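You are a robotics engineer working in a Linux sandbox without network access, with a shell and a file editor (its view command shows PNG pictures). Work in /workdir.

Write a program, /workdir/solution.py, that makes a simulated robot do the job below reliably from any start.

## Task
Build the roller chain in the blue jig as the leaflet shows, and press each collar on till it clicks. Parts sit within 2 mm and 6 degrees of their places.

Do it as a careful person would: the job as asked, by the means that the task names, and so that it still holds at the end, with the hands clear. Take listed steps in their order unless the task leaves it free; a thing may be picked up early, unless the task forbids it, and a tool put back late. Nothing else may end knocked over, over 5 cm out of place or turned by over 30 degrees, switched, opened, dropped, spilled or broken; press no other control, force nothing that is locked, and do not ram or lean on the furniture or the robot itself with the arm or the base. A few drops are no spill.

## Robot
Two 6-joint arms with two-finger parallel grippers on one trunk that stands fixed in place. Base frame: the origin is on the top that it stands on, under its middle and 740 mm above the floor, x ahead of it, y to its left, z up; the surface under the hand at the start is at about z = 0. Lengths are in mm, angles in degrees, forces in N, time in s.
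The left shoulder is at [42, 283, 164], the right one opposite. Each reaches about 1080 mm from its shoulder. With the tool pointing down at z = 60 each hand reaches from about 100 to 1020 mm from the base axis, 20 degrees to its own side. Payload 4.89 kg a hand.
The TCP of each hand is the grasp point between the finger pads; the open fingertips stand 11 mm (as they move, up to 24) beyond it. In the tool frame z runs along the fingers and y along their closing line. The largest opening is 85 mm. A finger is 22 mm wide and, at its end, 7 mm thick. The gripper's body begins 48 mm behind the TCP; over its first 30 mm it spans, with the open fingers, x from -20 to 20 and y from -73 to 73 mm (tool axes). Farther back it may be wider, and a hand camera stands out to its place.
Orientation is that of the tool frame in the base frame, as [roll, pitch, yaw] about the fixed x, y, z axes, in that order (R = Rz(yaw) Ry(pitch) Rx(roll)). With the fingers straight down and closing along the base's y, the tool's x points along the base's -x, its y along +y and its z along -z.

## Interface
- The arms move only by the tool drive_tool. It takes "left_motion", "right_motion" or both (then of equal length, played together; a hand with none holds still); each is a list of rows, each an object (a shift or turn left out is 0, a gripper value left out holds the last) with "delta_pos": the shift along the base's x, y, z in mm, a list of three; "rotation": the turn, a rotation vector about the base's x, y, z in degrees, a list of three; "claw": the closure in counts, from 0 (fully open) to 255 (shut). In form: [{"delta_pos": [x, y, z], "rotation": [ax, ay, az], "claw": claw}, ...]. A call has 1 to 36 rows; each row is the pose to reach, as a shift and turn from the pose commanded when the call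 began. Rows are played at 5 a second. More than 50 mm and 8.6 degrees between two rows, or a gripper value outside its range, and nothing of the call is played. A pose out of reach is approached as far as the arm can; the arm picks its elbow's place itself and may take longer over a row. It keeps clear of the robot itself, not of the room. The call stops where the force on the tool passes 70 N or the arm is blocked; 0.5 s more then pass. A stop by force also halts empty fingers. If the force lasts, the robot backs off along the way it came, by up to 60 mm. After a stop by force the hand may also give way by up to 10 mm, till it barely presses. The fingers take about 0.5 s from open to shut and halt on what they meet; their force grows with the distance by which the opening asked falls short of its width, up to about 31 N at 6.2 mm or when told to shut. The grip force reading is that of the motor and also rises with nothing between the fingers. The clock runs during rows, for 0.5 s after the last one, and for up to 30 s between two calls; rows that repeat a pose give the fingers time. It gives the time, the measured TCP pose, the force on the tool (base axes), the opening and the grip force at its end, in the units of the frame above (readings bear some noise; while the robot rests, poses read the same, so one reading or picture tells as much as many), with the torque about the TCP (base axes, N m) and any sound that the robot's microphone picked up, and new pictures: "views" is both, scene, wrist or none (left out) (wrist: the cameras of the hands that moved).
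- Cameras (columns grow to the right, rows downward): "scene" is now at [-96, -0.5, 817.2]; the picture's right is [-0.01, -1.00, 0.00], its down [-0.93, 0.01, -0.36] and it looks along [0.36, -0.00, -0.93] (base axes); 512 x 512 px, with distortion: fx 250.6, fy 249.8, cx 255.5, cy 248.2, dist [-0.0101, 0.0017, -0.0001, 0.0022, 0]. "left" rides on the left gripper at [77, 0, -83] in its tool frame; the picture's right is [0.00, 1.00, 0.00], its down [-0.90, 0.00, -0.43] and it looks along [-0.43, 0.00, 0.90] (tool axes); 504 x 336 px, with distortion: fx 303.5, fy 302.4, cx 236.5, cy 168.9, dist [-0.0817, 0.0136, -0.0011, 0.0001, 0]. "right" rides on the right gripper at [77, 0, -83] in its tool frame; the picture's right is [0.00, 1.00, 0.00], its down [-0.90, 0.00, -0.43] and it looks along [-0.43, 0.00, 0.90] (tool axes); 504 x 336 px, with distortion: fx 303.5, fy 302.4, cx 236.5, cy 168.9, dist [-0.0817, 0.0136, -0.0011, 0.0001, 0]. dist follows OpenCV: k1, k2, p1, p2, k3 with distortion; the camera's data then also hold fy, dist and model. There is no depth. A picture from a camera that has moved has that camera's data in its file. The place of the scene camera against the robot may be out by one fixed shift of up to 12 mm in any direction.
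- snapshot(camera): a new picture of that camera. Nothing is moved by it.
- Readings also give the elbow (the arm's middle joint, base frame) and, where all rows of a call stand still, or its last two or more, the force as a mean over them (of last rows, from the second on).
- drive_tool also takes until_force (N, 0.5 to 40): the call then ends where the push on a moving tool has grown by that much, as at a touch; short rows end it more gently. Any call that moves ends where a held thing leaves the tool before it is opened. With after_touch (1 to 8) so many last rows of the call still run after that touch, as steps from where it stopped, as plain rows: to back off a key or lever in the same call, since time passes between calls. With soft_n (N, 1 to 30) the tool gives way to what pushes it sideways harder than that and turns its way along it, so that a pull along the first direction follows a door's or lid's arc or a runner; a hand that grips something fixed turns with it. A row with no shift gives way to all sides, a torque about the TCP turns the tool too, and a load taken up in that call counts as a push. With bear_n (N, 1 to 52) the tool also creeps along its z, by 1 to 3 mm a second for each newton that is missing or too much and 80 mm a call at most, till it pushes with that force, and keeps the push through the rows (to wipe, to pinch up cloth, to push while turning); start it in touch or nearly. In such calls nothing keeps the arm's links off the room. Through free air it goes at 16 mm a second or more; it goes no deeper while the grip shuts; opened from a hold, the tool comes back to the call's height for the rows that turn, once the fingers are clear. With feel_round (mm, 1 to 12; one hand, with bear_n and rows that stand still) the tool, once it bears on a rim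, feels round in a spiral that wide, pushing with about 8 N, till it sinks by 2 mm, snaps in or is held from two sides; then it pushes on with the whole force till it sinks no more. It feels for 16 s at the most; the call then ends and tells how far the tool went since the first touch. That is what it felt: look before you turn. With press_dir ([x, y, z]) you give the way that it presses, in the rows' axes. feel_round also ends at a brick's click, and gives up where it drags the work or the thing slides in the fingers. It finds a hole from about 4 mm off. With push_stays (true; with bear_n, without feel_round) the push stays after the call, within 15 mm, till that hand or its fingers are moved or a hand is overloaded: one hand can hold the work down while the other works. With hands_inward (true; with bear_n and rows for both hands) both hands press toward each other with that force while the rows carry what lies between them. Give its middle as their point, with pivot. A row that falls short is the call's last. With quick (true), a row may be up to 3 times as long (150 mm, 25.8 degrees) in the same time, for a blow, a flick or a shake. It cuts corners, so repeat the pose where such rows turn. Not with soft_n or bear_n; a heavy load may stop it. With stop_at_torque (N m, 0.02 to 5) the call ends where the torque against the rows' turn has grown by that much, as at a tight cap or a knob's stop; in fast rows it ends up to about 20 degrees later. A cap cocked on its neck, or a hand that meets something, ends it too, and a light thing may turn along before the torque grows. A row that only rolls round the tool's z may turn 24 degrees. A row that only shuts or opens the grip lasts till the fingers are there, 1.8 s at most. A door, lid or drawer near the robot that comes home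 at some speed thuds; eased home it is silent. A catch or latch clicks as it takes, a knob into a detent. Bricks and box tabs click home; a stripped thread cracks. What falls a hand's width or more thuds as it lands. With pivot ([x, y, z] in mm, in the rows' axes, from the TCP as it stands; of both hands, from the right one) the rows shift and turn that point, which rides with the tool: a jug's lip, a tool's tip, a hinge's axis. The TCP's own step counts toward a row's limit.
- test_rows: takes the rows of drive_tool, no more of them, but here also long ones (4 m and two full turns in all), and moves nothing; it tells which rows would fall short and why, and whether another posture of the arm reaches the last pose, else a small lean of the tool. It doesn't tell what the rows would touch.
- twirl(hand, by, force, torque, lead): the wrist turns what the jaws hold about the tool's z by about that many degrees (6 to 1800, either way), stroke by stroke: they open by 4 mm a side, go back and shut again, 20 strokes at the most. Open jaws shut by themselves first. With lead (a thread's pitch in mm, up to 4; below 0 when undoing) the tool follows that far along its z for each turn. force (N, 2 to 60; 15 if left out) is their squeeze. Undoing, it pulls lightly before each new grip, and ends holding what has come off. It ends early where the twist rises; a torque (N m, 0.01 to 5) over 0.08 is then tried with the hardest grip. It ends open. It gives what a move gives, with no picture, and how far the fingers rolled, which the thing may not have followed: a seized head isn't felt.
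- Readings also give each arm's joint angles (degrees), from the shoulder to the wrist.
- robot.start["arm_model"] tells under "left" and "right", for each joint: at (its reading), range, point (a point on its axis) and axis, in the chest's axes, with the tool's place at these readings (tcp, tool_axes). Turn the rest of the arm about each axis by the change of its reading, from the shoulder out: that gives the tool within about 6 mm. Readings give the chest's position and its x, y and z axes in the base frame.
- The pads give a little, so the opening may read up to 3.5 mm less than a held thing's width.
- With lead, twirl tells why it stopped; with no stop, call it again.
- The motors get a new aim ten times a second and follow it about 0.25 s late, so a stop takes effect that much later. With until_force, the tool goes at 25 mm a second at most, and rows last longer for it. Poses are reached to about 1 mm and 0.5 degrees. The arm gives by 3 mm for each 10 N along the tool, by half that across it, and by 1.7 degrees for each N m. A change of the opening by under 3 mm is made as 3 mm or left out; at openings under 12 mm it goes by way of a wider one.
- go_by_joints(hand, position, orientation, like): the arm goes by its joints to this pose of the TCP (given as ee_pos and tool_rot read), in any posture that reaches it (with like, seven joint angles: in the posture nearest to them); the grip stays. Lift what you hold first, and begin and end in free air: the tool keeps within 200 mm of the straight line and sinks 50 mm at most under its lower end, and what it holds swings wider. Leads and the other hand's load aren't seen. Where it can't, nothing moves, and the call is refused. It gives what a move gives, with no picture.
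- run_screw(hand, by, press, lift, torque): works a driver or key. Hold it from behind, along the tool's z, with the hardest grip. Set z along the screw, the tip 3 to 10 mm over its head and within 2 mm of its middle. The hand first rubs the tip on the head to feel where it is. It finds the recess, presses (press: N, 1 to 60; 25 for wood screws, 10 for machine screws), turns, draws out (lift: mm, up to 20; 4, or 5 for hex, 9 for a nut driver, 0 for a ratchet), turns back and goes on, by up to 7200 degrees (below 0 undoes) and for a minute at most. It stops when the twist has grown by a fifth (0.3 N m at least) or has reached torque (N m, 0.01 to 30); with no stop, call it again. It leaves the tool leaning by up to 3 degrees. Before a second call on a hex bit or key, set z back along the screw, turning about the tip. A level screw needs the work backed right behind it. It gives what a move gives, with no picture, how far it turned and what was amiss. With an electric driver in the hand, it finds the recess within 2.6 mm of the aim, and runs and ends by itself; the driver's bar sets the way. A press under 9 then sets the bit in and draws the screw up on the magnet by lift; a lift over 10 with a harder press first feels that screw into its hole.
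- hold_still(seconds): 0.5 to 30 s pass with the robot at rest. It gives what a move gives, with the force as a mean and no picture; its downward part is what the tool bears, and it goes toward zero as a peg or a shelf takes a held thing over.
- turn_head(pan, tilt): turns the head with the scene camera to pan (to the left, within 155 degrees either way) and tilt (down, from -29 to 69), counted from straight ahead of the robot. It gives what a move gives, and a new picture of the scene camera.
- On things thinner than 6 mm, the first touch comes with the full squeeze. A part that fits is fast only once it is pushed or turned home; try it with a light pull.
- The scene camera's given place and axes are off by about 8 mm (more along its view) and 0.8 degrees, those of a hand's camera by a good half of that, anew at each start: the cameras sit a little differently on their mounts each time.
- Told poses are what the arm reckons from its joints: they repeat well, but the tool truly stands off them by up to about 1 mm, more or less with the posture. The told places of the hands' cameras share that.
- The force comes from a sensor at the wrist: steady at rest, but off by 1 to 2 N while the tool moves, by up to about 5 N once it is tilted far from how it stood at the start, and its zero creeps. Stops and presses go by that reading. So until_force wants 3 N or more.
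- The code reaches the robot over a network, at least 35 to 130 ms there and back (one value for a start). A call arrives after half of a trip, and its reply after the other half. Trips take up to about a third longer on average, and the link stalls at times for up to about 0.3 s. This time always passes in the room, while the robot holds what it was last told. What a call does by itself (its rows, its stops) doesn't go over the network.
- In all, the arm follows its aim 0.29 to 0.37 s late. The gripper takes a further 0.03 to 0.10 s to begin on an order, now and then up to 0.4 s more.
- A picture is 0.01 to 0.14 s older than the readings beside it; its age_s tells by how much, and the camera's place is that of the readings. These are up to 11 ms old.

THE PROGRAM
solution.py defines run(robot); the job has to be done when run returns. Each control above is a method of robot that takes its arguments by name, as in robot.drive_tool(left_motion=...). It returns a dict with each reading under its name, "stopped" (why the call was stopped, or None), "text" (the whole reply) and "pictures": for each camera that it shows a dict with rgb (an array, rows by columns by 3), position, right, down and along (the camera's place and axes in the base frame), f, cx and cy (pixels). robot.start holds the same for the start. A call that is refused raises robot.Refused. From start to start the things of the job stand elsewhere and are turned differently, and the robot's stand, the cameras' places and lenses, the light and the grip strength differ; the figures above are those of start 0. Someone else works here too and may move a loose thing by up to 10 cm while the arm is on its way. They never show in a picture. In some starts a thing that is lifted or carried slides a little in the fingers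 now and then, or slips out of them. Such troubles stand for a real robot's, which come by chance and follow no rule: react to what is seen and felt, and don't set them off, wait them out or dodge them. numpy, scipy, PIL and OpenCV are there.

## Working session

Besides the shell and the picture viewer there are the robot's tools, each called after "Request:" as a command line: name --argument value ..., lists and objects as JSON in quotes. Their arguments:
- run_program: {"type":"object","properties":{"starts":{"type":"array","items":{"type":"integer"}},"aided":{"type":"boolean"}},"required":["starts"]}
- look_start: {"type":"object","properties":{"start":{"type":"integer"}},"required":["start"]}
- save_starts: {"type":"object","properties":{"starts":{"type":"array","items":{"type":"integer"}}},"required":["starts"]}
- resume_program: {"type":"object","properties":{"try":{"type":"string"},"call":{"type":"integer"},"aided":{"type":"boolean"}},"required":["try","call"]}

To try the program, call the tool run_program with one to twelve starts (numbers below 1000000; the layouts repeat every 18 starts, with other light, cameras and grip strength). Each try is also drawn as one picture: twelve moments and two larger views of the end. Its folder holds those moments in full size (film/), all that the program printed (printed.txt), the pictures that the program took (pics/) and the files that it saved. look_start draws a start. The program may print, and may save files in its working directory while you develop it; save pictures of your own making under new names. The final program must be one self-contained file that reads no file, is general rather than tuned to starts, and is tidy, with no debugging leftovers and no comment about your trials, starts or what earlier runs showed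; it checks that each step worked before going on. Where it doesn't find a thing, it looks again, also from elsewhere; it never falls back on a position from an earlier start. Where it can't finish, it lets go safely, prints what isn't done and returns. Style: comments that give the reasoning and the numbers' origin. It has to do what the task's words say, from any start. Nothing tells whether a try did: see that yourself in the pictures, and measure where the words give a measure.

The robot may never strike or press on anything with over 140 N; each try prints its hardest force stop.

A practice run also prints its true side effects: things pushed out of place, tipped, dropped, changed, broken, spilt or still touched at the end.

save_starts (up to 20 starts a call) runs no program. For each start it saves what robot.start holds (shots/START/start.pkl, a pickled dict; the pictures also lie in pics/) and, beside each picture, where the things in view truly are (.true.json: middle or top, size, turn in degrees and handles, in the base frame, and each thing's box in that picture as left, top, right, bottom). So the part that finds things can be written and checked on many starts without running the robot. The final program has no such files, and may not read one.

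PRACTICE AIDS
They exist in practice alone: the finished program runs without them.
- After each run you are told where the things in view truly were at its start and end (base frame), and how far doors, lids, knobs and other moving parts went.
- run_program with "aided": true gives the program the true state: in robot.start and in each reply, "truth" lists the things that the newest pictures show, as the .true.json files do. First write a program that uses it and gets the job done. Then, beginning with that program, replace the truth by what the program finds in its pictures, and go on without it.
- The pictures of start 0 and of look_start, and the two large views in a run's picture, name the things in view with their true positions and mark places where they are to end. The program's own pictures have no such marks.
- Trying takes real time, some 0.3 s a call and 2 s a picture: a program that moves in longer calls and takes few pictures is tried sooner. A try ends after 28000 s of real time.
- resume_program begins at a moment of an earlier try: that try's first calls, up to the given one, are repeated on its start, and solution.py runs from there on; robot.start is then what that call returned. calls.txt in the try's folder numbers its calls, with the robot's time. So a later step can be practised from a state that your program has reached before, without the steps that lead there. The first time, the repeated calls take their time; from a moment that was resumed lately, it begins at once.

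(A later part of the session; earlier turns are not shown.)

```bash
cd /workdir && ls && cat mk.sh && wc -l src/*.py && cat collect2.py
```

```text
__pycache__
cal1.py
cal_left.npy
cal_right.npy
collect2.py
data.py
ed.py
lib0.py
lib1.py
meas.py
mech.py
mk.sh
mont.py
o1.txt
o2.txt
off.py
pics
runs
shots
solution.py
src
src_bak1
start0
stats.pkl
survey.pkl
t.py
t10.py
t11.py
t12.py
t13.py
t2.py
t3.py
t4.py
t5.py
t6.py
t7.py
t8.py
t9.py
v
#!/bin/bash
cd /workdir
if [ "$1" = final ]; then cat $(ls src/[a-y]_*.py) > solution.py; else cat src/[a-z]_*.py > solution.py; fi
python3 -m py_compile solution.py && wc -l solution.py
   66 src/a_head.py
  132 src/b_shapes.py
  200 src/c_picture.py
   68 src/collect.py
  237 src/d_find.py
  115 src/e_arm.py
  182 src/f_bench.py
  179 src/g_motion.py
  109 src/h_grasp.py
  398 src/i_job.py
   68 src/z_dev.py
 1754 total

def _run(robot):
    job = Job(robot); arms = job.arms
    job.prepare(); job.search(); bench = job.bench
    names = {'pin': 'chain pin', 'plate': 'outer plate', 'link': 'roller link', 'collar': 'collar'}
    plain = grasps_of
    def truth(kind, spot):
        T = [t for t in arms.reply['truth'] if t['name'] == names[kind]]
        t = min(T, key=lambda t: gap(t['centre'], spot)); log('TRUTH', t); return t
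    def peek(kind, spot):
        for dy in (0, 30, -30, 60, -60, 90, -90, 150, -150):
            pose = make_pose((spot[0], spot[1], 200), arms.pose[3] + dy)
            if arms.room(arms.hand, pose) > 15: break
        arms.travel(pose, opening=85, look=True); job.note(arms.picture)
        t = truth(kind, spot); _print(kind, t['centre'], t['tilt'], end='; '); return t
    todo = [('pin', 'lay'), ('link', 'lay'), ('collar', 'lay'), ('plate', 'rest'), ('plate', 'jig'), ('link', 'jig'), ('pin', 'jig'), ('pin', 'throw'), ('plate', 'rest2')]
    for kind, how in todo:
        try:
            _print('\n', how, end=': ')
            def mine(part):
                if how == 'lay' and kind == 'link':
                    for yaw in (90, -90):
                        yield Grasp(grasp_pose(part.middle, bearing(part.axes[:, 0]) + yaw, -35, 0, 1, LENGTH), LENGTH, 85, 0, False)
                elif how == 'lay' and kind == 'collar':
                    for yaw in range(0, 360, 30):
                        yield Grasp(grasp_pose(part.middle, yaw, -35, 6, 0.5, 17), 17, 27, 0, False)
                else: yield from plain(part)
            globals()['grasps_of'] = mine
            parts = [p for p in bench.loose if p.kind == kind and p.score > 0 and not p.lying and not bench.in_the_way(p) and (p.floor > 10 or 'rest' not in how)]
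            gs = [(job.best_grasp(p, None, least=-math.inf), p) for p in parts]
            part = min([g for g in gs if g[0]], key=lambda g: g[0].cost)[1]
            job.take(part, None); held, grasp = job.held, job.grasp
            globals()['grasps_of'] = plain
            if how == 'lay':
                p0 = upright_pitch(held)
                job.held = held.moved((0, 0, 0), (0, 55 - p0, 0))
                if abs(upright_pitch(job.held) - 55) > 1: job.held = held.moved((0, 0, 0), (0, p0 - 55, 0))
                job.set_aside(); spot = bench.loose.pop().middle
            else:
                start = arms.pose; up = at_height(start, 90 if kind != 'pin' else 110); arms.go(up)
                if how == 'jig': up = make_pose(bench.jig[0] + ((-30, 20, 90) if kind != 'pin' else (10, 0, 110)), start[3] if kind == 'link' else 0); arms.travel(up)
                elif 'rest' in how:
                    d = heading(start[3]); d *= np.sign(d[1]); up = up + np.r_[d * (45 if how == 'rest' else 25), 0, 0]; arms.go(up)
                if how == 'throw':
                    to = bench.jig[0] - start[:3]; to[2] = 0; to /= np.linalg.norm(to); arms.holding = None
                    robot.drive_tool(**{arms.hand + '_motion': [{'delta_pos': (to * d).tolist(), **({'claw': 100} if d > 20 else {})} for d in (15, 30, 60, 90)]}, views='none'); arms.aims[arms.hand] = (up[:3] + to * 90, tool_axes(up)); arms.rise()
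                    spot = up[:3] + to * 60
                else: arms.release(grasp.opening); spot = up
            t = peek(kind, spot)
            for k in range(2):
                part = min([p for p in bench.loose if p.kind == kind], key=lambda p: gap(p.middle, t['centre']))
                _print(_f(part), end='; ')
                if gap(part.middle, t['centre']) > 20:
                    arms.travel(make_pose((*t['centre'][:2], 90), arms.pose[3]), look=True); break
                job.take(part, None); job.set_aside()
                t = peek(kind, bench.loose[-1].middle)
                if t['tilt'] < 2 or t['tilt'] > 178: break
        except Exception as e:
            _print(repr(e)); log(traceback.format_exc())
            if arms.holding: arms.release(job.grasp.opening)
            arms.rise(110)
```

```bash
cd /workdir && cat src/a_head.py src/b_shapes.py src/c_picture.py
```

```text
"""Builds the roller chain of the leaflet in the blue jig.

The leaflet's steps: four pins head down into the pockets, two outer plates over pins 1-2 and 3-4,
three roller links (post to pin 1, pins 2-3, pin 4 to post), two more outer plates, four collars.

The holes forgive about 2 mm, while a hand camera's told place is 5 mm out. So each hand first
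calibrates its camera on the jig. Parts are then found by their flat top faces (their sides only
mirror the mat), measured again close up, measured in the fingers, set down by feel and checked.
Lengths are in mm, angles in degrees, forces in N.
"""
import math
from contextlib import suppress
from dataclasses import dataclass, replace
from functools import cache, cached_property
from itertools import combinations, pairwise, product

import cv2
import numpy as np
from scipy import ndimage
from scipy.linalg import null_space
from scipy.sparse.csgraph import dijkstra
from scipy.spatial.transform import Rotation

# Sizes, measured with the calibrated hand cameras; the pitch is on the jig's label.
PITCH = 50.0
JIG_HALF = (160.2, 26.0)
JIG_TOP = 14.0
POCKET_RADIUS, POCKET_FLOOR = 7.55, 10.2
POST_X, WASHER_RADIUS, POST_TOP = 125.0, 10.0, 32.4
HEAD_RADIUS, HEAD_TOP, SHANK_RADIUS, TIP_RADIUS = 7.0, 3.6, 4.0, 2.6
EYE_RADIUS, HOLE_RADIUS, WAIST = 12.0, 4.55, 8.65
LENGTH = PITCH + 2 * EYE_RADIUS
COLLAR_RADIUS, BORE_RADIUS = 8.5, 4.4
HEIGHT = {"pin": 44.3, "plate": 4.3, "link": 20.3, "collar": 9.0}
ROUND = ("pin", "collar")
REST_TOP, BOARD_TOP, FENCE_TOP = 16.0, 12.0, 42.0
POCKETS = (-75.0, -25.0, 25.0, 75.0)

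UP = np.array([0.0, 0.0, 1.0])


def turn(axis, degrees):
    return Rotation.from_rotvec(np.radians(degrees) * np.asarray(axis, float)).as_matrix()


def heading(degrees):
    return np.array([math.cos(math.radians(degrees)), math.sin(math.radians(degrees)), 0.0])


def bearing(vector):
    return math.degrees(math.atan2(vector[1], vector[0]))


def wrap(angle, period=360.0):
    return (angle + period / 2) % period - period / 2


def ramp(values, zero, one):
    return np.clip((values - zero) / (one - zero), 0.0, 1.0)


def gap(a, b):
    """Distance between two places, seen from above."""
    return math.hypot(a[0] - b[0], a[1] - b[1])


# ---------------------------------------------------------------------------------------------
# Shapes. An outline is an array of edge points, each with its tangent: shape (n, 2, 3).
# ---------------------------------------------------------------------------------------------

def arc(x, z, radius, count, start=0.0, span=360.0):
    angles = np.radians(start + span * (np.arange(count) + 0.5) / count)
    cos, sin, flat = np.cos(angles), np.sin(angles), np.zeros(count)
    return np.stack([np.c_[x + radius * cos, radius * sin, flat + z], np.c_[-sin, cos, flat]], axis=1)


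def segment(a, b, count):
    a, b = np.array(a, float), np.array(b, float)
    points = a + (b - a) * (np.arange(count)[:, None] + 0.5) / count
    return np.stack([points, np.tile((b - a) / np.linalg.norm(b - a), (count, 1))], axis=1)


def placed(outline, origin, axes):
    result = outline @ axes.T
    result[:, 0] += origin
    return result


def plate_outline(z):
    """Top face of an outer plate or a roller link: two eyes, and a waist that bows in by 1.8 mm."""
    x = np.linspace(-18, 18, 11)
    bow = 1.8 / 18 ** 2
    pieces = []
    for side in (1, -1):
        pieces.append(arc(side * PITCH / 2, z, EYE_RADIUS, 20, 90 * (1 - side) - 100, 200))
        pieces.append(arc(side * PITCH / 2, z, HOLE_RADIUS, 12))
        pieces.append(np.stack([np.c_[x, side * (WAIST + bow * x * x), 0 * x + z],
                                np.c_[0 * x + 1, side * 2 * bow * x, 0 * x]], axis=1))
    return np.concatenate(pieces)


def jig_rim():
    length, width = JIG_HALF
    corners = [(-length, -width), (length, -width), (length, width), (-length, width)]
    return np.concatenate([segment((*corners[k - 1], JIG_TOP), (*corners[k], JIG_TOP), 60 if k % 2 else 14)
                           for k in range(4)])


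# A part's frame has its origin in the middle of its underside, z up and x along its length.
OUTLINE = {
    "pin": np.concatenate([arc(0, HEAD_TOP, HEAD_RADIUS, 28), arc(0, HEIGHT["pin"], TIP_RADIUS, 16)]),
    "plate": plate_outline(HEIGHT["plate"]),
    "link": plate_outline(HEIGHT["link"]),
    "collar": np.concatenate([arc(0, HEIGHT["collar"], COLLAR_RADIUS, 32),
                              arc(0, HEIGHT["collar"], BORE_RADIUS, 12)]),
}
# Rims, as x, z and radius, whose hulls make up the whole part.
PIECES = {kind: [np.concatenate([arc(*rim, 24)[:, 0] for rim in piece]) for piece in pieces] for kind, pieces in {
    "pin": [[(0, 0, HEAD_RADIUS), (0, HEAD_TOP, HEAD_RADIUS)],
            [(0, HEAD_TOP, SHANK_RADIUS), (0, 41, SHANK_RADIUS), (0, HEIGHT["pin"], TIP_RADIUS)]],
    "plate": [product((-PITCH / 2, PITCH / 2), (0, HEIGHT["plate"]), [EYE_RADIUS])],
    "link": [product((-PITCH / 2, PITCH / 2), (0, HEIGHT["link"]), [EYE_RADIUS])],
    "collar": [[(0, 0, COLLAR_RADIUS), (0, HEIGHT["collar"], COLLAR_RADIUS)]]}.items()}
JIG_RIM = jig_rim()
JIG_MARKS = np.concatenate([arc(x, JIG_TOP, POCKET_RADIUS, 20) for x in POCKETS]
                           + [arc(x, JIG_TOP + HEIGHT["plate"], WASHER_RADIUS, 24) for x in (-POST_X, POST_X)])
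# The bar, then its washers, posts and bolts.
JIG_SOLIDS = [JIG_RIM] + [arc(side * x, z, radius, 12) for side in (1, -1) for x, z, radius in (
    (POST_X, JIG_TOP + HEIGHT["plate"], WASHER_RADIUS), (POST_X, POST_TOP, SHANK_RADIUS), (150, 18.0, 6.5))]


@dataclass(eq=False)
class Part:
    kind: str
    origin: np.ndarray
    axes: np.ndarray
    score: float = 1.0

    @property
    def middle(self):
        return self.origin + self.axes[:, 2] * HEIGHT[self.kind] / 2

    @property
    def lean(self):
        return math.degrees(math.acos(min(1.0, self.axes[2, 2])))

    @property
    def lying(self):
        return self.lean > 50

    @property
    def top(self):
        return self.origin + self.axes[:, 2] * HEIGHT[self.kind]

    @property
    def body(self):
        """Points whose hull is the part."""
        return self.origin + np.concatenate(PIECES[self.kind]) @ self.axes.T

    @property
    def floor(self):
        return float(self.body[:, 2].min())

    def moved(self, shift, rotation=(0, 0, 0)):
        """The part shifted, and turned about its middle by a rotation vector."""
        axes = turn(rotation, 1.0) @ self.axes
        return replace(self, origin=self.middle + shift - axes[:, 2] * HEIGHT[self.kind] / 2, axes=axes)

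    def out_of(self, origin, axes):
        """The part, given in a frame, in that frame's parent."""
        return replace(self, origin=origin + axes @ self.origin, axes=axes @ self.axes)

    def into(self, origin, axes):
        return replace(self, origin=(self.origin - origin) @ axes, axes=axes.T @ self.axes)


def resting(kind, place, yaw=0.0, lying=False):
    """A part at rest with its middle over a place on its floor. A lying pin slopes from head to tip."""
    slope = math.degrees(math.atan((HEAD_RADIUS - SHANK_RADIUS) / (41 - HEAD_TOP))) if kind == "pin" else 0
    part = Part(kind, np.zeros(3), turn(UP, yaw) @ turn((1, 0, 0), 90 + slope if lying else 0))
    return part.moved(place - np.r_[part.middle[:2], part.floor])


def tip_reach(opening):
    """How far the fingertips stand beyond the TCP; found by touching the bench at these openings."""
    return float(np.interp(opening, (18, 32, 52, 68, 85), (24.3, 23.3, 20.5, 16.6, 10.8)))


def finger_boxes(opening):
    """Boxes round one finger in the tool frame, as (half width in x, y from, y to, z from, z to).

    They are the pad, its carrier and the linkage, which reaches the told 73 mm when open.
    """
    tip, inner = tip_reach(opening), opening / 2
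    return [(11, inner, inner + 7.5, tip - 38, tip), (11, inner + 5, inner + 15, tip - 38, tip - 6),
            (16, inner + 3, inner + 33, tip - 60, tip - 37), (20, inner + 3, 73, -80, tip - 56)]


# ---------------------------------------------------------------------------------------------
# Pictures, and fitting outlines to their edges
# ---------------------------------------------------------------------------------------------

# Where a hand camera is told to sit in the tool frame, and its right, down and along there.
CAMERA_PLACE = np.array([77.0, 0.0, -83.0])
CAMERA_AXES = np.array([[0.0, 1.0, 0.0], [-0.9026, 0.0, -0.4305], [-0.4305, 0.0, 0.9026]])


class Camera:
    """What the calibration learns of a camera: its mounting error and its colour cast."""

    def __init__(self):
        self.shift, self.rotation, self.cast = np.zeros(3), np.eye(3), np.zeros(2)

    def set_error(self, error):
        self.shift, self.rotation = np.array(error[:3]), turn(error[3:], 1.0)


class Picture:
    def __init__(self, data, camera, tool=None, opening=85.0):
        """tool is the (place, axes) of the hand that carries the camera, if one does."""
        self.data, self.camera, self.tool, self.opening = data, camera, tool, opening
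        self.told_axes = np.array([data["right"], data["down"], data["along"]], float)
        self.smooth = cv2.GaussianBlur(data["rgb"].astype(np.float32), (0, 0), 0.6)

    @property
    def eye(self):
        return self.data["position"] + self.camera.shift @ self.told_axes

    @property
    def axes(self):
        return self.camera.rotation @ self.told_axes

    def pixels(self, points):
        """Projects points with OpenCV's lens model; those far outside the view get -1000."""
        local = (points - self.eye) @ self.axes.T
        depth = np.maximum(local[..., 2], 1e-3)
        x, y = local[..., 0] / depth, local[..., 1] / depth
        k1, k2, p1, p2, k3 = self.data["dist"]
        r2 = x * x + y * y
        radial = 1 + r2 * (k1 + r2 * (k2 + r2 * k3))
        column = self.data["f"] * (x * radial + 2 * p1 * x * y + p2 * (r2 + 2 * x * x)) + self.data["cx"]
        row = self.data["fy"] * (y * radial + p1 * (r2 + 2 * y * y) + 2 * p2 * x * y) + self.data["cy"]
        return np.where(r2[..., None] < 4, np.stack([column, row], -1), -1000.0)

    def shows(self, points, border=3):
        """Whether points are inside the picture and not behind the hand's own fingers."""
        pixels = self.pixels(points)
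        rows, columns = self.smooth.shape[:2]
        shown = ((pixels >= border) & (pixels < (columns - border, rows - border))).all(-1)
        if self.tool is not None:
            place, axes = self.tool
            eye, rays = (self.eye - place) @ axes, (points - self.eye) @ axes + 1e-9
            for half, y0, y1, z0, z1 in finger_boxes(self.opening):
                for side in (1, -1):
                    a = ((-half, side * y0, z0) - eye) / rays
                    b = ((half, side * y1, z1) - eye) / rays
                    enters, leaves = np.minimum(a, b).max(-1), np.maximum(a, b).min(-1)
                    shown &= (enters > leaves) | (enters > 0.99)
        return shown

    def sample(self, image, pixels, mode=cv2.INTER_LINEAR):
        return cv2.remap(image, pixels.astype(np.float32), None, mode, borderMode=cv2.BORDER_REPLICATE)

    def at(self, image, points):
        return self.sample(image, self.pixels(points)[None])[0]

    @cached_property
    def chroma(self):
        """Log ratios red/green and blue/green, which don't depend on how bright the light is."""
        logs = np.log(self.smooth + 6)
        return np.stack([logs[..., 0] - logs[..., 1], logs[..., 2] - logs[..., 1]], -1)

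    @cached_property
    def mat_brightness(self):
        return float(np.average(self.smooth[..., 1], weights=self.colour("mat") + 1e-6))

    def colour(self, name):
        """How much each pixel, from 0 to 1, has that colour.

        Measured chromas: mat (-0.66, -0.2), up to (-0.35, -0.15) in glare; jig (-0.35, 0.31);
        steel and white things (0, -0.05); wood (0.23, -0.39); brass (0.2, -0.75); fence (0.5, -0.1).
        """
        red, blue = np.moveaxis(self.chroma - self.camera.cast.astype(np.float32), -1, 0)
        if name == "mat":
            return ramp(red, -0.2, -0.32) * ramp(blue, 0.06, -0.02) * ramp(blue, -0.55, -0.4)
        if name == "blue":
            return ramp(blue, 0.08, 0.2) * ramp(red, -0.05, -0.15)
        if name == "grey":
            return ramp(red, -0.42, -0.14) * ramp(red, 0.2, 0.1) * ramp(blue, 0.2, 0.1) * ramp(blue, -0.32, -0.2)
        if name == "brass":
            # Where it glints, the red and green channels clip and the blue ratio shrinks.
            glint = ramp(self.smooth[..., 0], 225, 250)
            return ramp(blue - 0.3 * glint, -0.42, -0.6) * ramp(red, -0.2, -0.02) * ramp(self.smooth[..., 0], 45, 75)
        if name == "wood":
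            return ramp(red, 0.08, 0.16) * ramp(blue, -0.18, -0.28) * ramp(blue, -0.65, -0.55)
        return ramp(red, 0.22, 0.32) * ramp(blue, -0.28, -0.2)

    def patches(self, name):
        """A colour as a picture whose edges can be fitted."""
        return cv2.GaussianBlur(100 * self.colour(name), (0, 0), 0.8)

    def edges(self, outline, reach, image=None):
        """Looks across an outline, up to reach pixels, for the strongest change of colour.

        Gives the edge pixels, the outline's normals there and the edges' strengths (0 if unseen).
        """
        image = self.smooth if image is None else image
        pixels = self.pixels(outline[:, 0])
        along = self.pixels(outline[:, 0] + 0.1 * outline[:, 1]) - pixels
        along /= np.linalg.norm(along, axis=1, keepdims=True) + 1e-9
        normals = along[:, ::-1] * (1, -1)
        steps = np.arange(-reach - 0.5, reach + 0.51, 0.25)
        line = pixels[:, None] + normals[:, None] * steps[None, :, None]
        profile = sum(self.sample(image, line + k * along[:, None], cv2.INTER_CUBIC) for k in (-0.7, 0, 0.7)) / 3
        slope = np.linalg.norm(np.atleast_3d(profile[:, 4:] - profile[:, :-4]), axis=2)
        before, here, after, steps = slope[:, :-2], slope[:, 1:-1], slope[:, 2:], steps[3:-3]
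        peaks = np.where((here >= before) & (here > after), here, 0)
        best = np.arange(len(outline)), np.argmax(peaks * np.exp(-0.7 * (steps / reach) ** 2), axis=1)
        curve = np.minimum(before[best] - 2 * here[best] + after[best], -1e-6)
        offsets = steps[best[1]] + 0.25 * np.clip(0.5 * (before[best] - after[best]) / curve, -1, 1)
        return pixels + normals * offsets[:, None], normals, peaks[best] * self.shows(outline[:, 0])

    def support(self, outline, image=None):
        """The share of an outline's shown points that have an edge within a pixel; 1.5 for blurred patches."""
        found, _, strength = self.edges(outline, 2.5 if image is None else 3.5, image)
        miss = np.linalg.norm(found - self.pixels(outline[:, 0]), axis=1) / (1 if image is None else 1.5)
        shown = self.shows(outline[:, 0]).sum()
        return float((ramp(strength, 3, 9) * ramp(miss, 1.4, 0.7)).sum() / max(shown, len(outline) / 2))


def fit(pictures, outline_of, start, spread, reaches, images=None):
    """Moves the parameters of outline_of(parameters) until it lies on the pictures' edges.

    spread says how far each parameter may be expected to stray from its start. Edges are sought
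    anew in each round, with shorter reach; the Cauchy loss disregards those of other things.
    """
    start = np.array(start, float)
    values = start.copy()
    for reach in reaches:
        outline = outline_of(values)
        found = [picture.edges(outline, reach, image)
                 for picture, image in zip(pictures, images or [None] * len(pictures))]
        weights = [ramp(strength, 3, 12) for _, _, strength in found]
        scale = max(0.4, reach / 5)
        for _ in range(4):
            def misses(trial):
                points = outline_of(trial)[:, 0]
                return np.concatenate([((picture.pixels(points) - pixels) * normals).sum(1)
                                       for picture, (pixels, normals, _) in zip(pictures, found)])
            miss = misses(values)
            slopes = np.stack([(misses(values + 0.01 * step) - miss) / 0.01 for step in np.eye(len(values))], 1)
            weight = np.concatenate(weights) / (scale ** 2 + miss ** 2)
            prior = 1 / np.square(spread)
            values -= np.linalg.solve(slopes.T @ (slopes * weight[:, None]) + np.diag(prior),
                                      slopes.T @ (weight * miss) + prior * (values - start))
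    outline_of(values)
    return values


def fit_part(pictures, part, spread, reaches=(3, 2, 1.5), axes=np.eye(3)):
    """The part where the pictures show it; spread is for its shift and its turn along axes."""
    def trial(values):
        return part.moved(axes @ values[:3], axes @ values[3:])

    def outline_of(values):
        moved = trial(values)
        return placed(outline, moved.origin, moved.axes)

    # A curved side shows stripes of light that are stronger than its edges, but all of one hue.
    images = [picture.patches("brass" if part.kind == "collar" else "grey") if part.lying else None for picture in pictures]
    outline = seen_outline(pictures[-1], part)
    found = trial(fit(pictures, outline_of, np.zeros(6), np.maximum(spread, 1e-3), reaches, images))
    found.score = min(picture.support(placed(seen_outline(picture, found), found.origin, found.axes), image)
                      for picture, image in zip(pictures, images))
    return found


def seen_outline(picture, part):
    """The edges to look for, in the part's frame: its top face or, if it lies on its side, its silhouette."""
    def shadow(points):
        rays = points - eye
        return (rays @ null_space(eye[None]) * (eye @ eye) / (rays @ eye)[:, None]).astype(np.float32)

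    eye = (picture.eye - part.origin) @ part.axes
    if part.kind != "pin" and not part.lying:
        return OUTLINE[part.kind]
    hulls = [piece[cv2.convexHull(shadow(piece), returnPoints=False)[:, 0]] for piece in PIECES[part.kind]]
    if part.lying:
        outline = np.concatenate([segment(a, b, math.ceil(np.linalg.norm(b - a) / 2))
                                  for hull in hulls for a, b in zip(hull, np.roll(hull, 1, axis=0))])
    else:
        outline = OUTLINE["pin"]
    # A pin's pieces hide some of each other's edges.
    depths = np.array([[cv2.pointPolygonTest(flat, point, True) for point in shadow(outline[:, 0]).tolist()]
                       for flat in map(shadow, hulls)])
    return outline[depths.max(0) < 0.3 if part.lying else (outline[:, 0, 2] > HEAD_TOP) | (depths[1] < -0.6)]
```

```bash
cd /workdir && cat src/d_find.py
```

```text
# ---------------------------------------------------------------------------------------------
# Finding the jig and the parts
# ---------------------------------------------------------------------------------------------

def grid_points(xs, ys, z):
    x, y = np.meshgrid(xs, ys, indexing="ij")
    return np.stack([x, y, np.full_like(x, z)], -1)


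def find_jig(picture, low, high):
    """The middle and axes of the longest blue bar between two corners, or None."""
    points = grid_points(np.arange(low[0], high[0], 2.0), np.arange(low[1], high[1], 2.0), JIG_TOP)
    blue = (picture.sample(picture.colour("blue"), picture.pixels(points)) > 0.5) & picture.shows(points)
    labels, count = ndimage.label(ndimage.binary_closing(blue, iterations=3))
    best, least = None, 0.35
    for label in 1 + np.argsort(np.bincount(labels.ravel(), minlength=2)[1:])[::-1][:min(count, 8)]:
        middle, sides, angle = cv2.minAreaRect(points[labels == label][:, :2].astype(np.float32))
        # A side face adds up to 10 mm to the width, hence the looser measure across.
        wrong = abs(max(sides) / (2 * JIG_HALF[0]) - 1) + 0.4 * abs(min(sides) / (2 * JIG_HALF[1]) - 1)
        if wrong < least:
            yaw = wrap(angle + (90 if sides[1] > sides[0] else 0) - 90, 180) + 90
            best, least = (np.array([*middle, 0.0]), turn(UP, yaw)), wrong
    return best


def calibrate(pictures, jig):
    """Fits the camera's mounting error and the jig's place to pictures of the jig from one hand.

    Gives the jig as this arm reckons it, and how well the worst picture agrees.
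    """
    camera = pictures[0].camera

    def jig_at(values):
        return np.array([values[0], values[1], 0.0]), turn(UP, values[2])

    def outline_of(outline):
        def trial(values):
            camera.set_error(values[3:])
            return placed(outline, *jig_at(values))
        return trial

    # The told camera places can be 30 pixels out, so first match the blue patch alone.
    spread = np.array([10, 10, 2, 5, 5, 5, 0.5, 0.5, 0.5])
    values = np.r_[jig[0][:2], bearing(jig[1][:, 0]), np.zeros(6)]
    patches = [picture.patches("blue") for picture in pictures]
    values = fit(pictures, outline_of(JIG_RIM), values, spread, (45, 30, 20, 12, 8), patches)
    values = fit(pictures, outline_of(JIG_RIM), values, spread, (8, 5))
    whole = np.concatenate([JIG_RIM, JIG_MARKS])
    values = fit(pictures, outline_of(whole), values, spread, (4, 3, 2, 2))
    face = placed(np.concatenate([segment((-140, y, JIG_TOP), (140, y, JIG_TOP), 30) for y in (-18, 18)]),
                  *jig_at(values))[:, 0]
    seen = np.concatenate([picture.at(picture.chroma, face)[picture.shows(face)] for picture in pictures])
    camera.cast = np.median(seen, axis=0) - (-0.35, 0.31)
    rim = placed(JIG_RIM, *jig_at(values))
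    return jig_at(values), min(picture.support(rim[picture.shows(rim[:, 0])]) for picture in pictures)


def align(scene, jig):
    """Corrects the scene camera's told place, which puts things up to 25 mm out, by the known jig."""
    def rim(values):
        scene.camera.set_error(values)
        return placed(JIG_RIM, *jig)

    fit([scene], rim, np.zeros(6), (7, 7, 9, 0.6, 0.6, 0.6), (12, 8, 5, 3, 2), [scene.patches("blue")])


class Plan:
    """A picture laid out flat on the bench, to be searched for round edges and faces.

    A level plane at another height shows as this plan scaled about the point under the camera.
    """

    def __init__(self, picture):
        self.picture, self.eye = picture, picture.eye
        self.step = self.eye[2] / 380  # a little finer than the pixels
        centre = self.eye - picture.axes[2] * self.eye[2] / picture.axes[2, 2]
        offsets = np.arange(-430, 430) * self.step
        self.points = grid_points(centre[0] + offsets, centre[1] + offsets, 0.0)
        self.pixels = picture.pixels(self.points)
        coarse = picture.shows(self.points[2::4, 2::4]).astype(np.uint8)
        self.shown = cv2.erode(cv2.resize(coarse, self.pixels.shape[:2], interpolation=cv2.INTER_NEAREST),
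                               np.ones((7, 7), np.uint8)).astype(np.float32)
        flat = cv2.GaussianBlur(picture.sample(np.log(picture.smooth + 20), self.pixels), (0, 0), 0.7)
        down, across = np.gradient(flat, axis=(0, 1))
        xx, yy, xy = (down * down).sum(2), (across * across).sum(2), (down * across).sum(2)
        # An edge's direction as a doubled angle, so that light on dark counts like dark on light.
        weight = self.shown / (xx + yy + 0.05 ** 2)
        self.direction = ((xx - yy) * weight, 2 * xy * weight)

    def colour(self, name):
        return self.picture.sample(self.picture.colour(name), self.pixels) * self.shown

    def scale(self, z):
        return self.eye[2] / (self.eye[2] - z)

    def lifted(self, image, z):
        """An image of the plan, moved so that each cell tells of the point at height z over it."""
        scale = self.scale(z)
        under = (self.eye[:2] - self.points[0, 0, :2]) / self.step
        matrix = np.array([[scale, 0, under[1] * (1 - scale)], [0, scale, under[0] * (1 - scale)]])
        return cv2.warpAffine(image, matrix, image.shape, flags=cv2.INTER_LINEAR | cv2.WARP_INVERSE_MAP)

    def offsets(self, z, radius):
        size = self.step / self.scale(z)
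        half = int(radius / size) + 3
        return *(np.mgrid[-half:half + 1, -half:half + 1] * size), size

    def ring(self, z, radius):
        """How much of a circle at that height is lined with edges."""
        x, y, size = self.offsets(z, radius)
        r2 = x * x + y * y + 1e-9
        weight = np.exp(-0.5 * ((np.sqrt(r2) - radius) / (0.7 * size)) ** 2)
        weight /= weight.sum()
        kernels = ((x * x - y * y) / r2 * weight, 2 * x * y / r2 * weight)
        return self.lifted(sum(cv2.filter2D(field, -1, kernel) for field, kernel in zip(self.direction, kernels)), z)

    def face(self, image, z, inner, outer):
        """The mean of an image over a flat ring at that height."""
        x, y, size = self.offsets(z, outer)
        r = np.hypot(x, y)
        kernel = ramp(r, outer + size / 2, outer - size / 2) * ramp(r + size * (inner == 0), inner - size / 2, inner + size / 2)
        return self.lifted(cv2.filter2D(image, -1, kernel / kernel.sum()), z)

    def bar(self, image, z, length, width, yaw):
        """By how much an image is greater within a level bar than beside it and beyond its ends."""
        x, y, _ = self.offsets(z, length / 2 + 9)
        along, across = (abs(x * way[0] + y * way[1]) for way in (heading(yaw), heading(yaw + 90)))
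        along, across = along - length / 2, across - width / 2
        zones = ((along < -3) & (across < -1.5), (along < -7) & (abs(across - 4.5) < 1.5), (abs(along - 6) < 2) & (across < 0))
        kernel = sum(sign * zone / zone.sum() for sign, zone in zip((1, -1, -1), zones))
        return self.lifted(cv2.filter2D(image, -1, kernel), z)

    def peaks(self, score, least, apart, most=16):
        """The places, best first, where score is the greatest of its surroundings."""
        size = 2 * int(apart / self.step) + 1
        cells = np.argwhere((score >= least) & (score == cv2.dilate(score, np.ones((size, size), np.uint8))))
        cells = sorted(map(tuple, cells), key=lambda cell: -score[cell])[:most]
        return [(self.points[cell].copy(), float(score[cell])) for cell in cells]


# Spreads of fits: a part slides over its floor, turns on it too, or may lean on something.
SLIDING, TURNING, LEANING = (3, 3, 0, 0, 0, 0), (3, 3, 0, 0, 0, 5), (3, 3, 6, 10, 10, 5)


def find_pins(plan, floor, ground):
    """Standing pins: a steel rim on ground of that colour and a small steel disc straight over it."""
    grey, rim, top = plan.colour("grey"), floor + HEAD_TOP, floor + HEIGHT["pin"]
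    head = plan.ring(rim, HEAD_RADIUS).clip(0) * plan.face(grey, rim, 4.5, 6.5)
    tip = plan.ring(top, TIP_RADIUS).clip(0) * plan.face(grey, top, 0, 1.8)
    on_ground = ramp(plan.face(plan.colour(ground), floor, 9.5, 13), 0.1, 0.3)
    pins = []
    for place, score in plan.peaks(np.sqrt(abs(head * (tip + 0.1))) * on_ground, 0.22, 12):
        pin = fit_part([plan.picture], resting("pin", place + floor * UP), SLIDING, (2, 1.5))
        pins.append(replace(pin, score=pin.score * min(1.0, score / 0.45)))
    return pins


def find_lying(plan, kind, length, width, z):
    """Pins or links on their sides: grey bars. A pin's head may be at either end."""
    grey, yaws = plan.colour("grey"), np.arange(0, 180, 15)
    scores = np.array([plan.bar(grey, z, length, width, yaw) for yaw in yaws])
    parts = []
    for place, _ in plan.peaks(cv2.GaussianBlur(scores.max(0), (0, 0), 1.0), 0.5, 25, 5):
        row, column = np.round((place - plan.points[0, 0])[:2] / plan.step).astype(int)
        yaw = yaws[scores[:, row, column].argmax()]
        parts += [fit_part([plan.picture], resting(kind, place, yaw + turned, True), TURNING, (5, 3, 2, 1.5))
                  for turned in ((90, -90) if kind == "pin" else (0,))]
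    # Half hidden, too many things look like a bar.
    return [part for part in parts if plan.picture.shows(part.body, border=8).all()]


def find_plates(plan, top):
    """Outer plates and roller links: two steel eyes a pitch apart, with steel between them."""
    picture, grey = plan.picture, plan.colour("grey")
    eye = (plan.ring(top, HOLE_RADIUS) + plan.ring(top, EYE_RADIUS)).clip(0) * plan.face(grey, top, 6, 10.5) ** 2
    eyes = [place + top * UP for place, _ in plan.peaks(eye, 0.4, 10, 30)]
    parts = []
    for a, b in combinations(eyes, 2):
        face = np.linspace(a, b, 13)[2:-2]
        if abs(gap(a, b) - PITCH) > 4.5 or picture.at(picture.colour("grey"), face).mean() < 0.7:
            continue
        # Plates are 1.6 to 3 times as bright as the mat and yellowish, links 0.8 to 1.9 times and bluish.
        red, blue = np.median(picture.at(picture.chroma, face), axis=0) - picture.camera.cast
        brightness = np.median(picture.at(picture.smooth, face)[:, 1]) / picture.mat_brightness
        beside = np.concatenate([face + 19 * heading(bearing(b - a) + side) for side in (90, -90)])
        on_rest = picture.at(picture.colour("wood"), beside).mean() > 0.25
        kind = "plate" if brightness + 5 * (red - blue) + 0.5 * on_rest > 1.95 else "link"
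        if top < HEIGHT[kind]:
            continue
        part = fit_part([picture], resting(kind, (a + b) / 2 - HEIGHT[kind] * UP, bearing(b - a)), TURNING)
        leaning = part if part.score > 0.8 else fit_part([picture], part, LEANING, (4, 3, 2, 1.5))
        parts.append(leaning if leaning.lean > 5 else part)
    return parts


def find_brass(plan):
    """Rough places of collars, whichever way they lie: small patches of brass."""
    brass, z = plan.colour("brass"), 13.0
    score = plan.face(brass, z, 0, 8.5) - plan.face(brass + 0.5 * plan.colour("wood"), z, 13, 17)
    return [Part("collar", place + (z - HEIGHT["collar"]) * UP, np.eye(3), min(1.0, value / 0.5))
            for place, value in plan.peaks(score, 0.25, 14)]


def find_parts(plan):
    return [*find_pins(plan, 0.0, "mat"), *find_pins(plan, JIG_TOP, "blue"), *find_brass(plan),
            *find_plates(plan, HEIGHT["plate"]), *find_plates(plan, HEIGHT["link"]),
            *find_plates(plan, HEIGHT["link"] + JIG_TOP),
            *find_lying(plan, "pin", HEIGHT["pin"], 2 * SHANK_RADIUS, 6.0),
            *find_lying(plan, "link", LENGTH, HEIGHT["link"], 14.0)]


def measure(pictures, part):
    """The part as two close looks from different heights show it, on whichever floor they agree on."""
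    def trials(yaw, lying, spread, floors=(0.0, BOARD_TOP, JIG_TOP, REST_TOP, FENCE_TOP)):
        for floor in floors:
            trial = resting(kind, np.r_[part.middle[:2], floor], yaw, lying)
            trial = trial.moved((sight * (trial.middle[2] - part.middle[2]) / sight[2]) * (1, 1, 0))
            yield fit_part(pictures, trial, spread, (6, 4, 3, 2, 1.5))

    kind, sight, yaw = part.kind, part.middle - pictures[-1].eye, bearing(part.axes[:, 0])
    best = max(trials(yaw, part.lying, SLIDING if kind in ROUND and not part.lying else TURNING), key=lambda trial: trial.score)
    others = []
    if best.score < 0.8 and kind == "collar":
        others = [trial for yaw in range(0, 180, 20) for trial in trials(yaw, True, (3, 3, 0, 0, 0, 10), (0.0, JIG_TOP))]
    elif best.score < 0.8 and kind != "pin":
        others = [fit_part(pictures, start, LEANING, (8, 6, 4, 3, 2, 1.5)) for start in (part, best)]
    return max([best, *others], key=lambda trial: trial.score)


def in_line(picture, part, other):
    """Whether the picture shows the two at one spot, as one part taken for two heights would be."""
    if part.kind != other.kind and (part.kind in ROUND or other.kind in ROUND):
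        return False
    a, b = ((each.middle if part.lying or other.lying else each.top) - picture.eye for each in (part, other))
    return np.linalg.norm(np.cross(a, b)) < 11 * np.linalg.norm(a)
```

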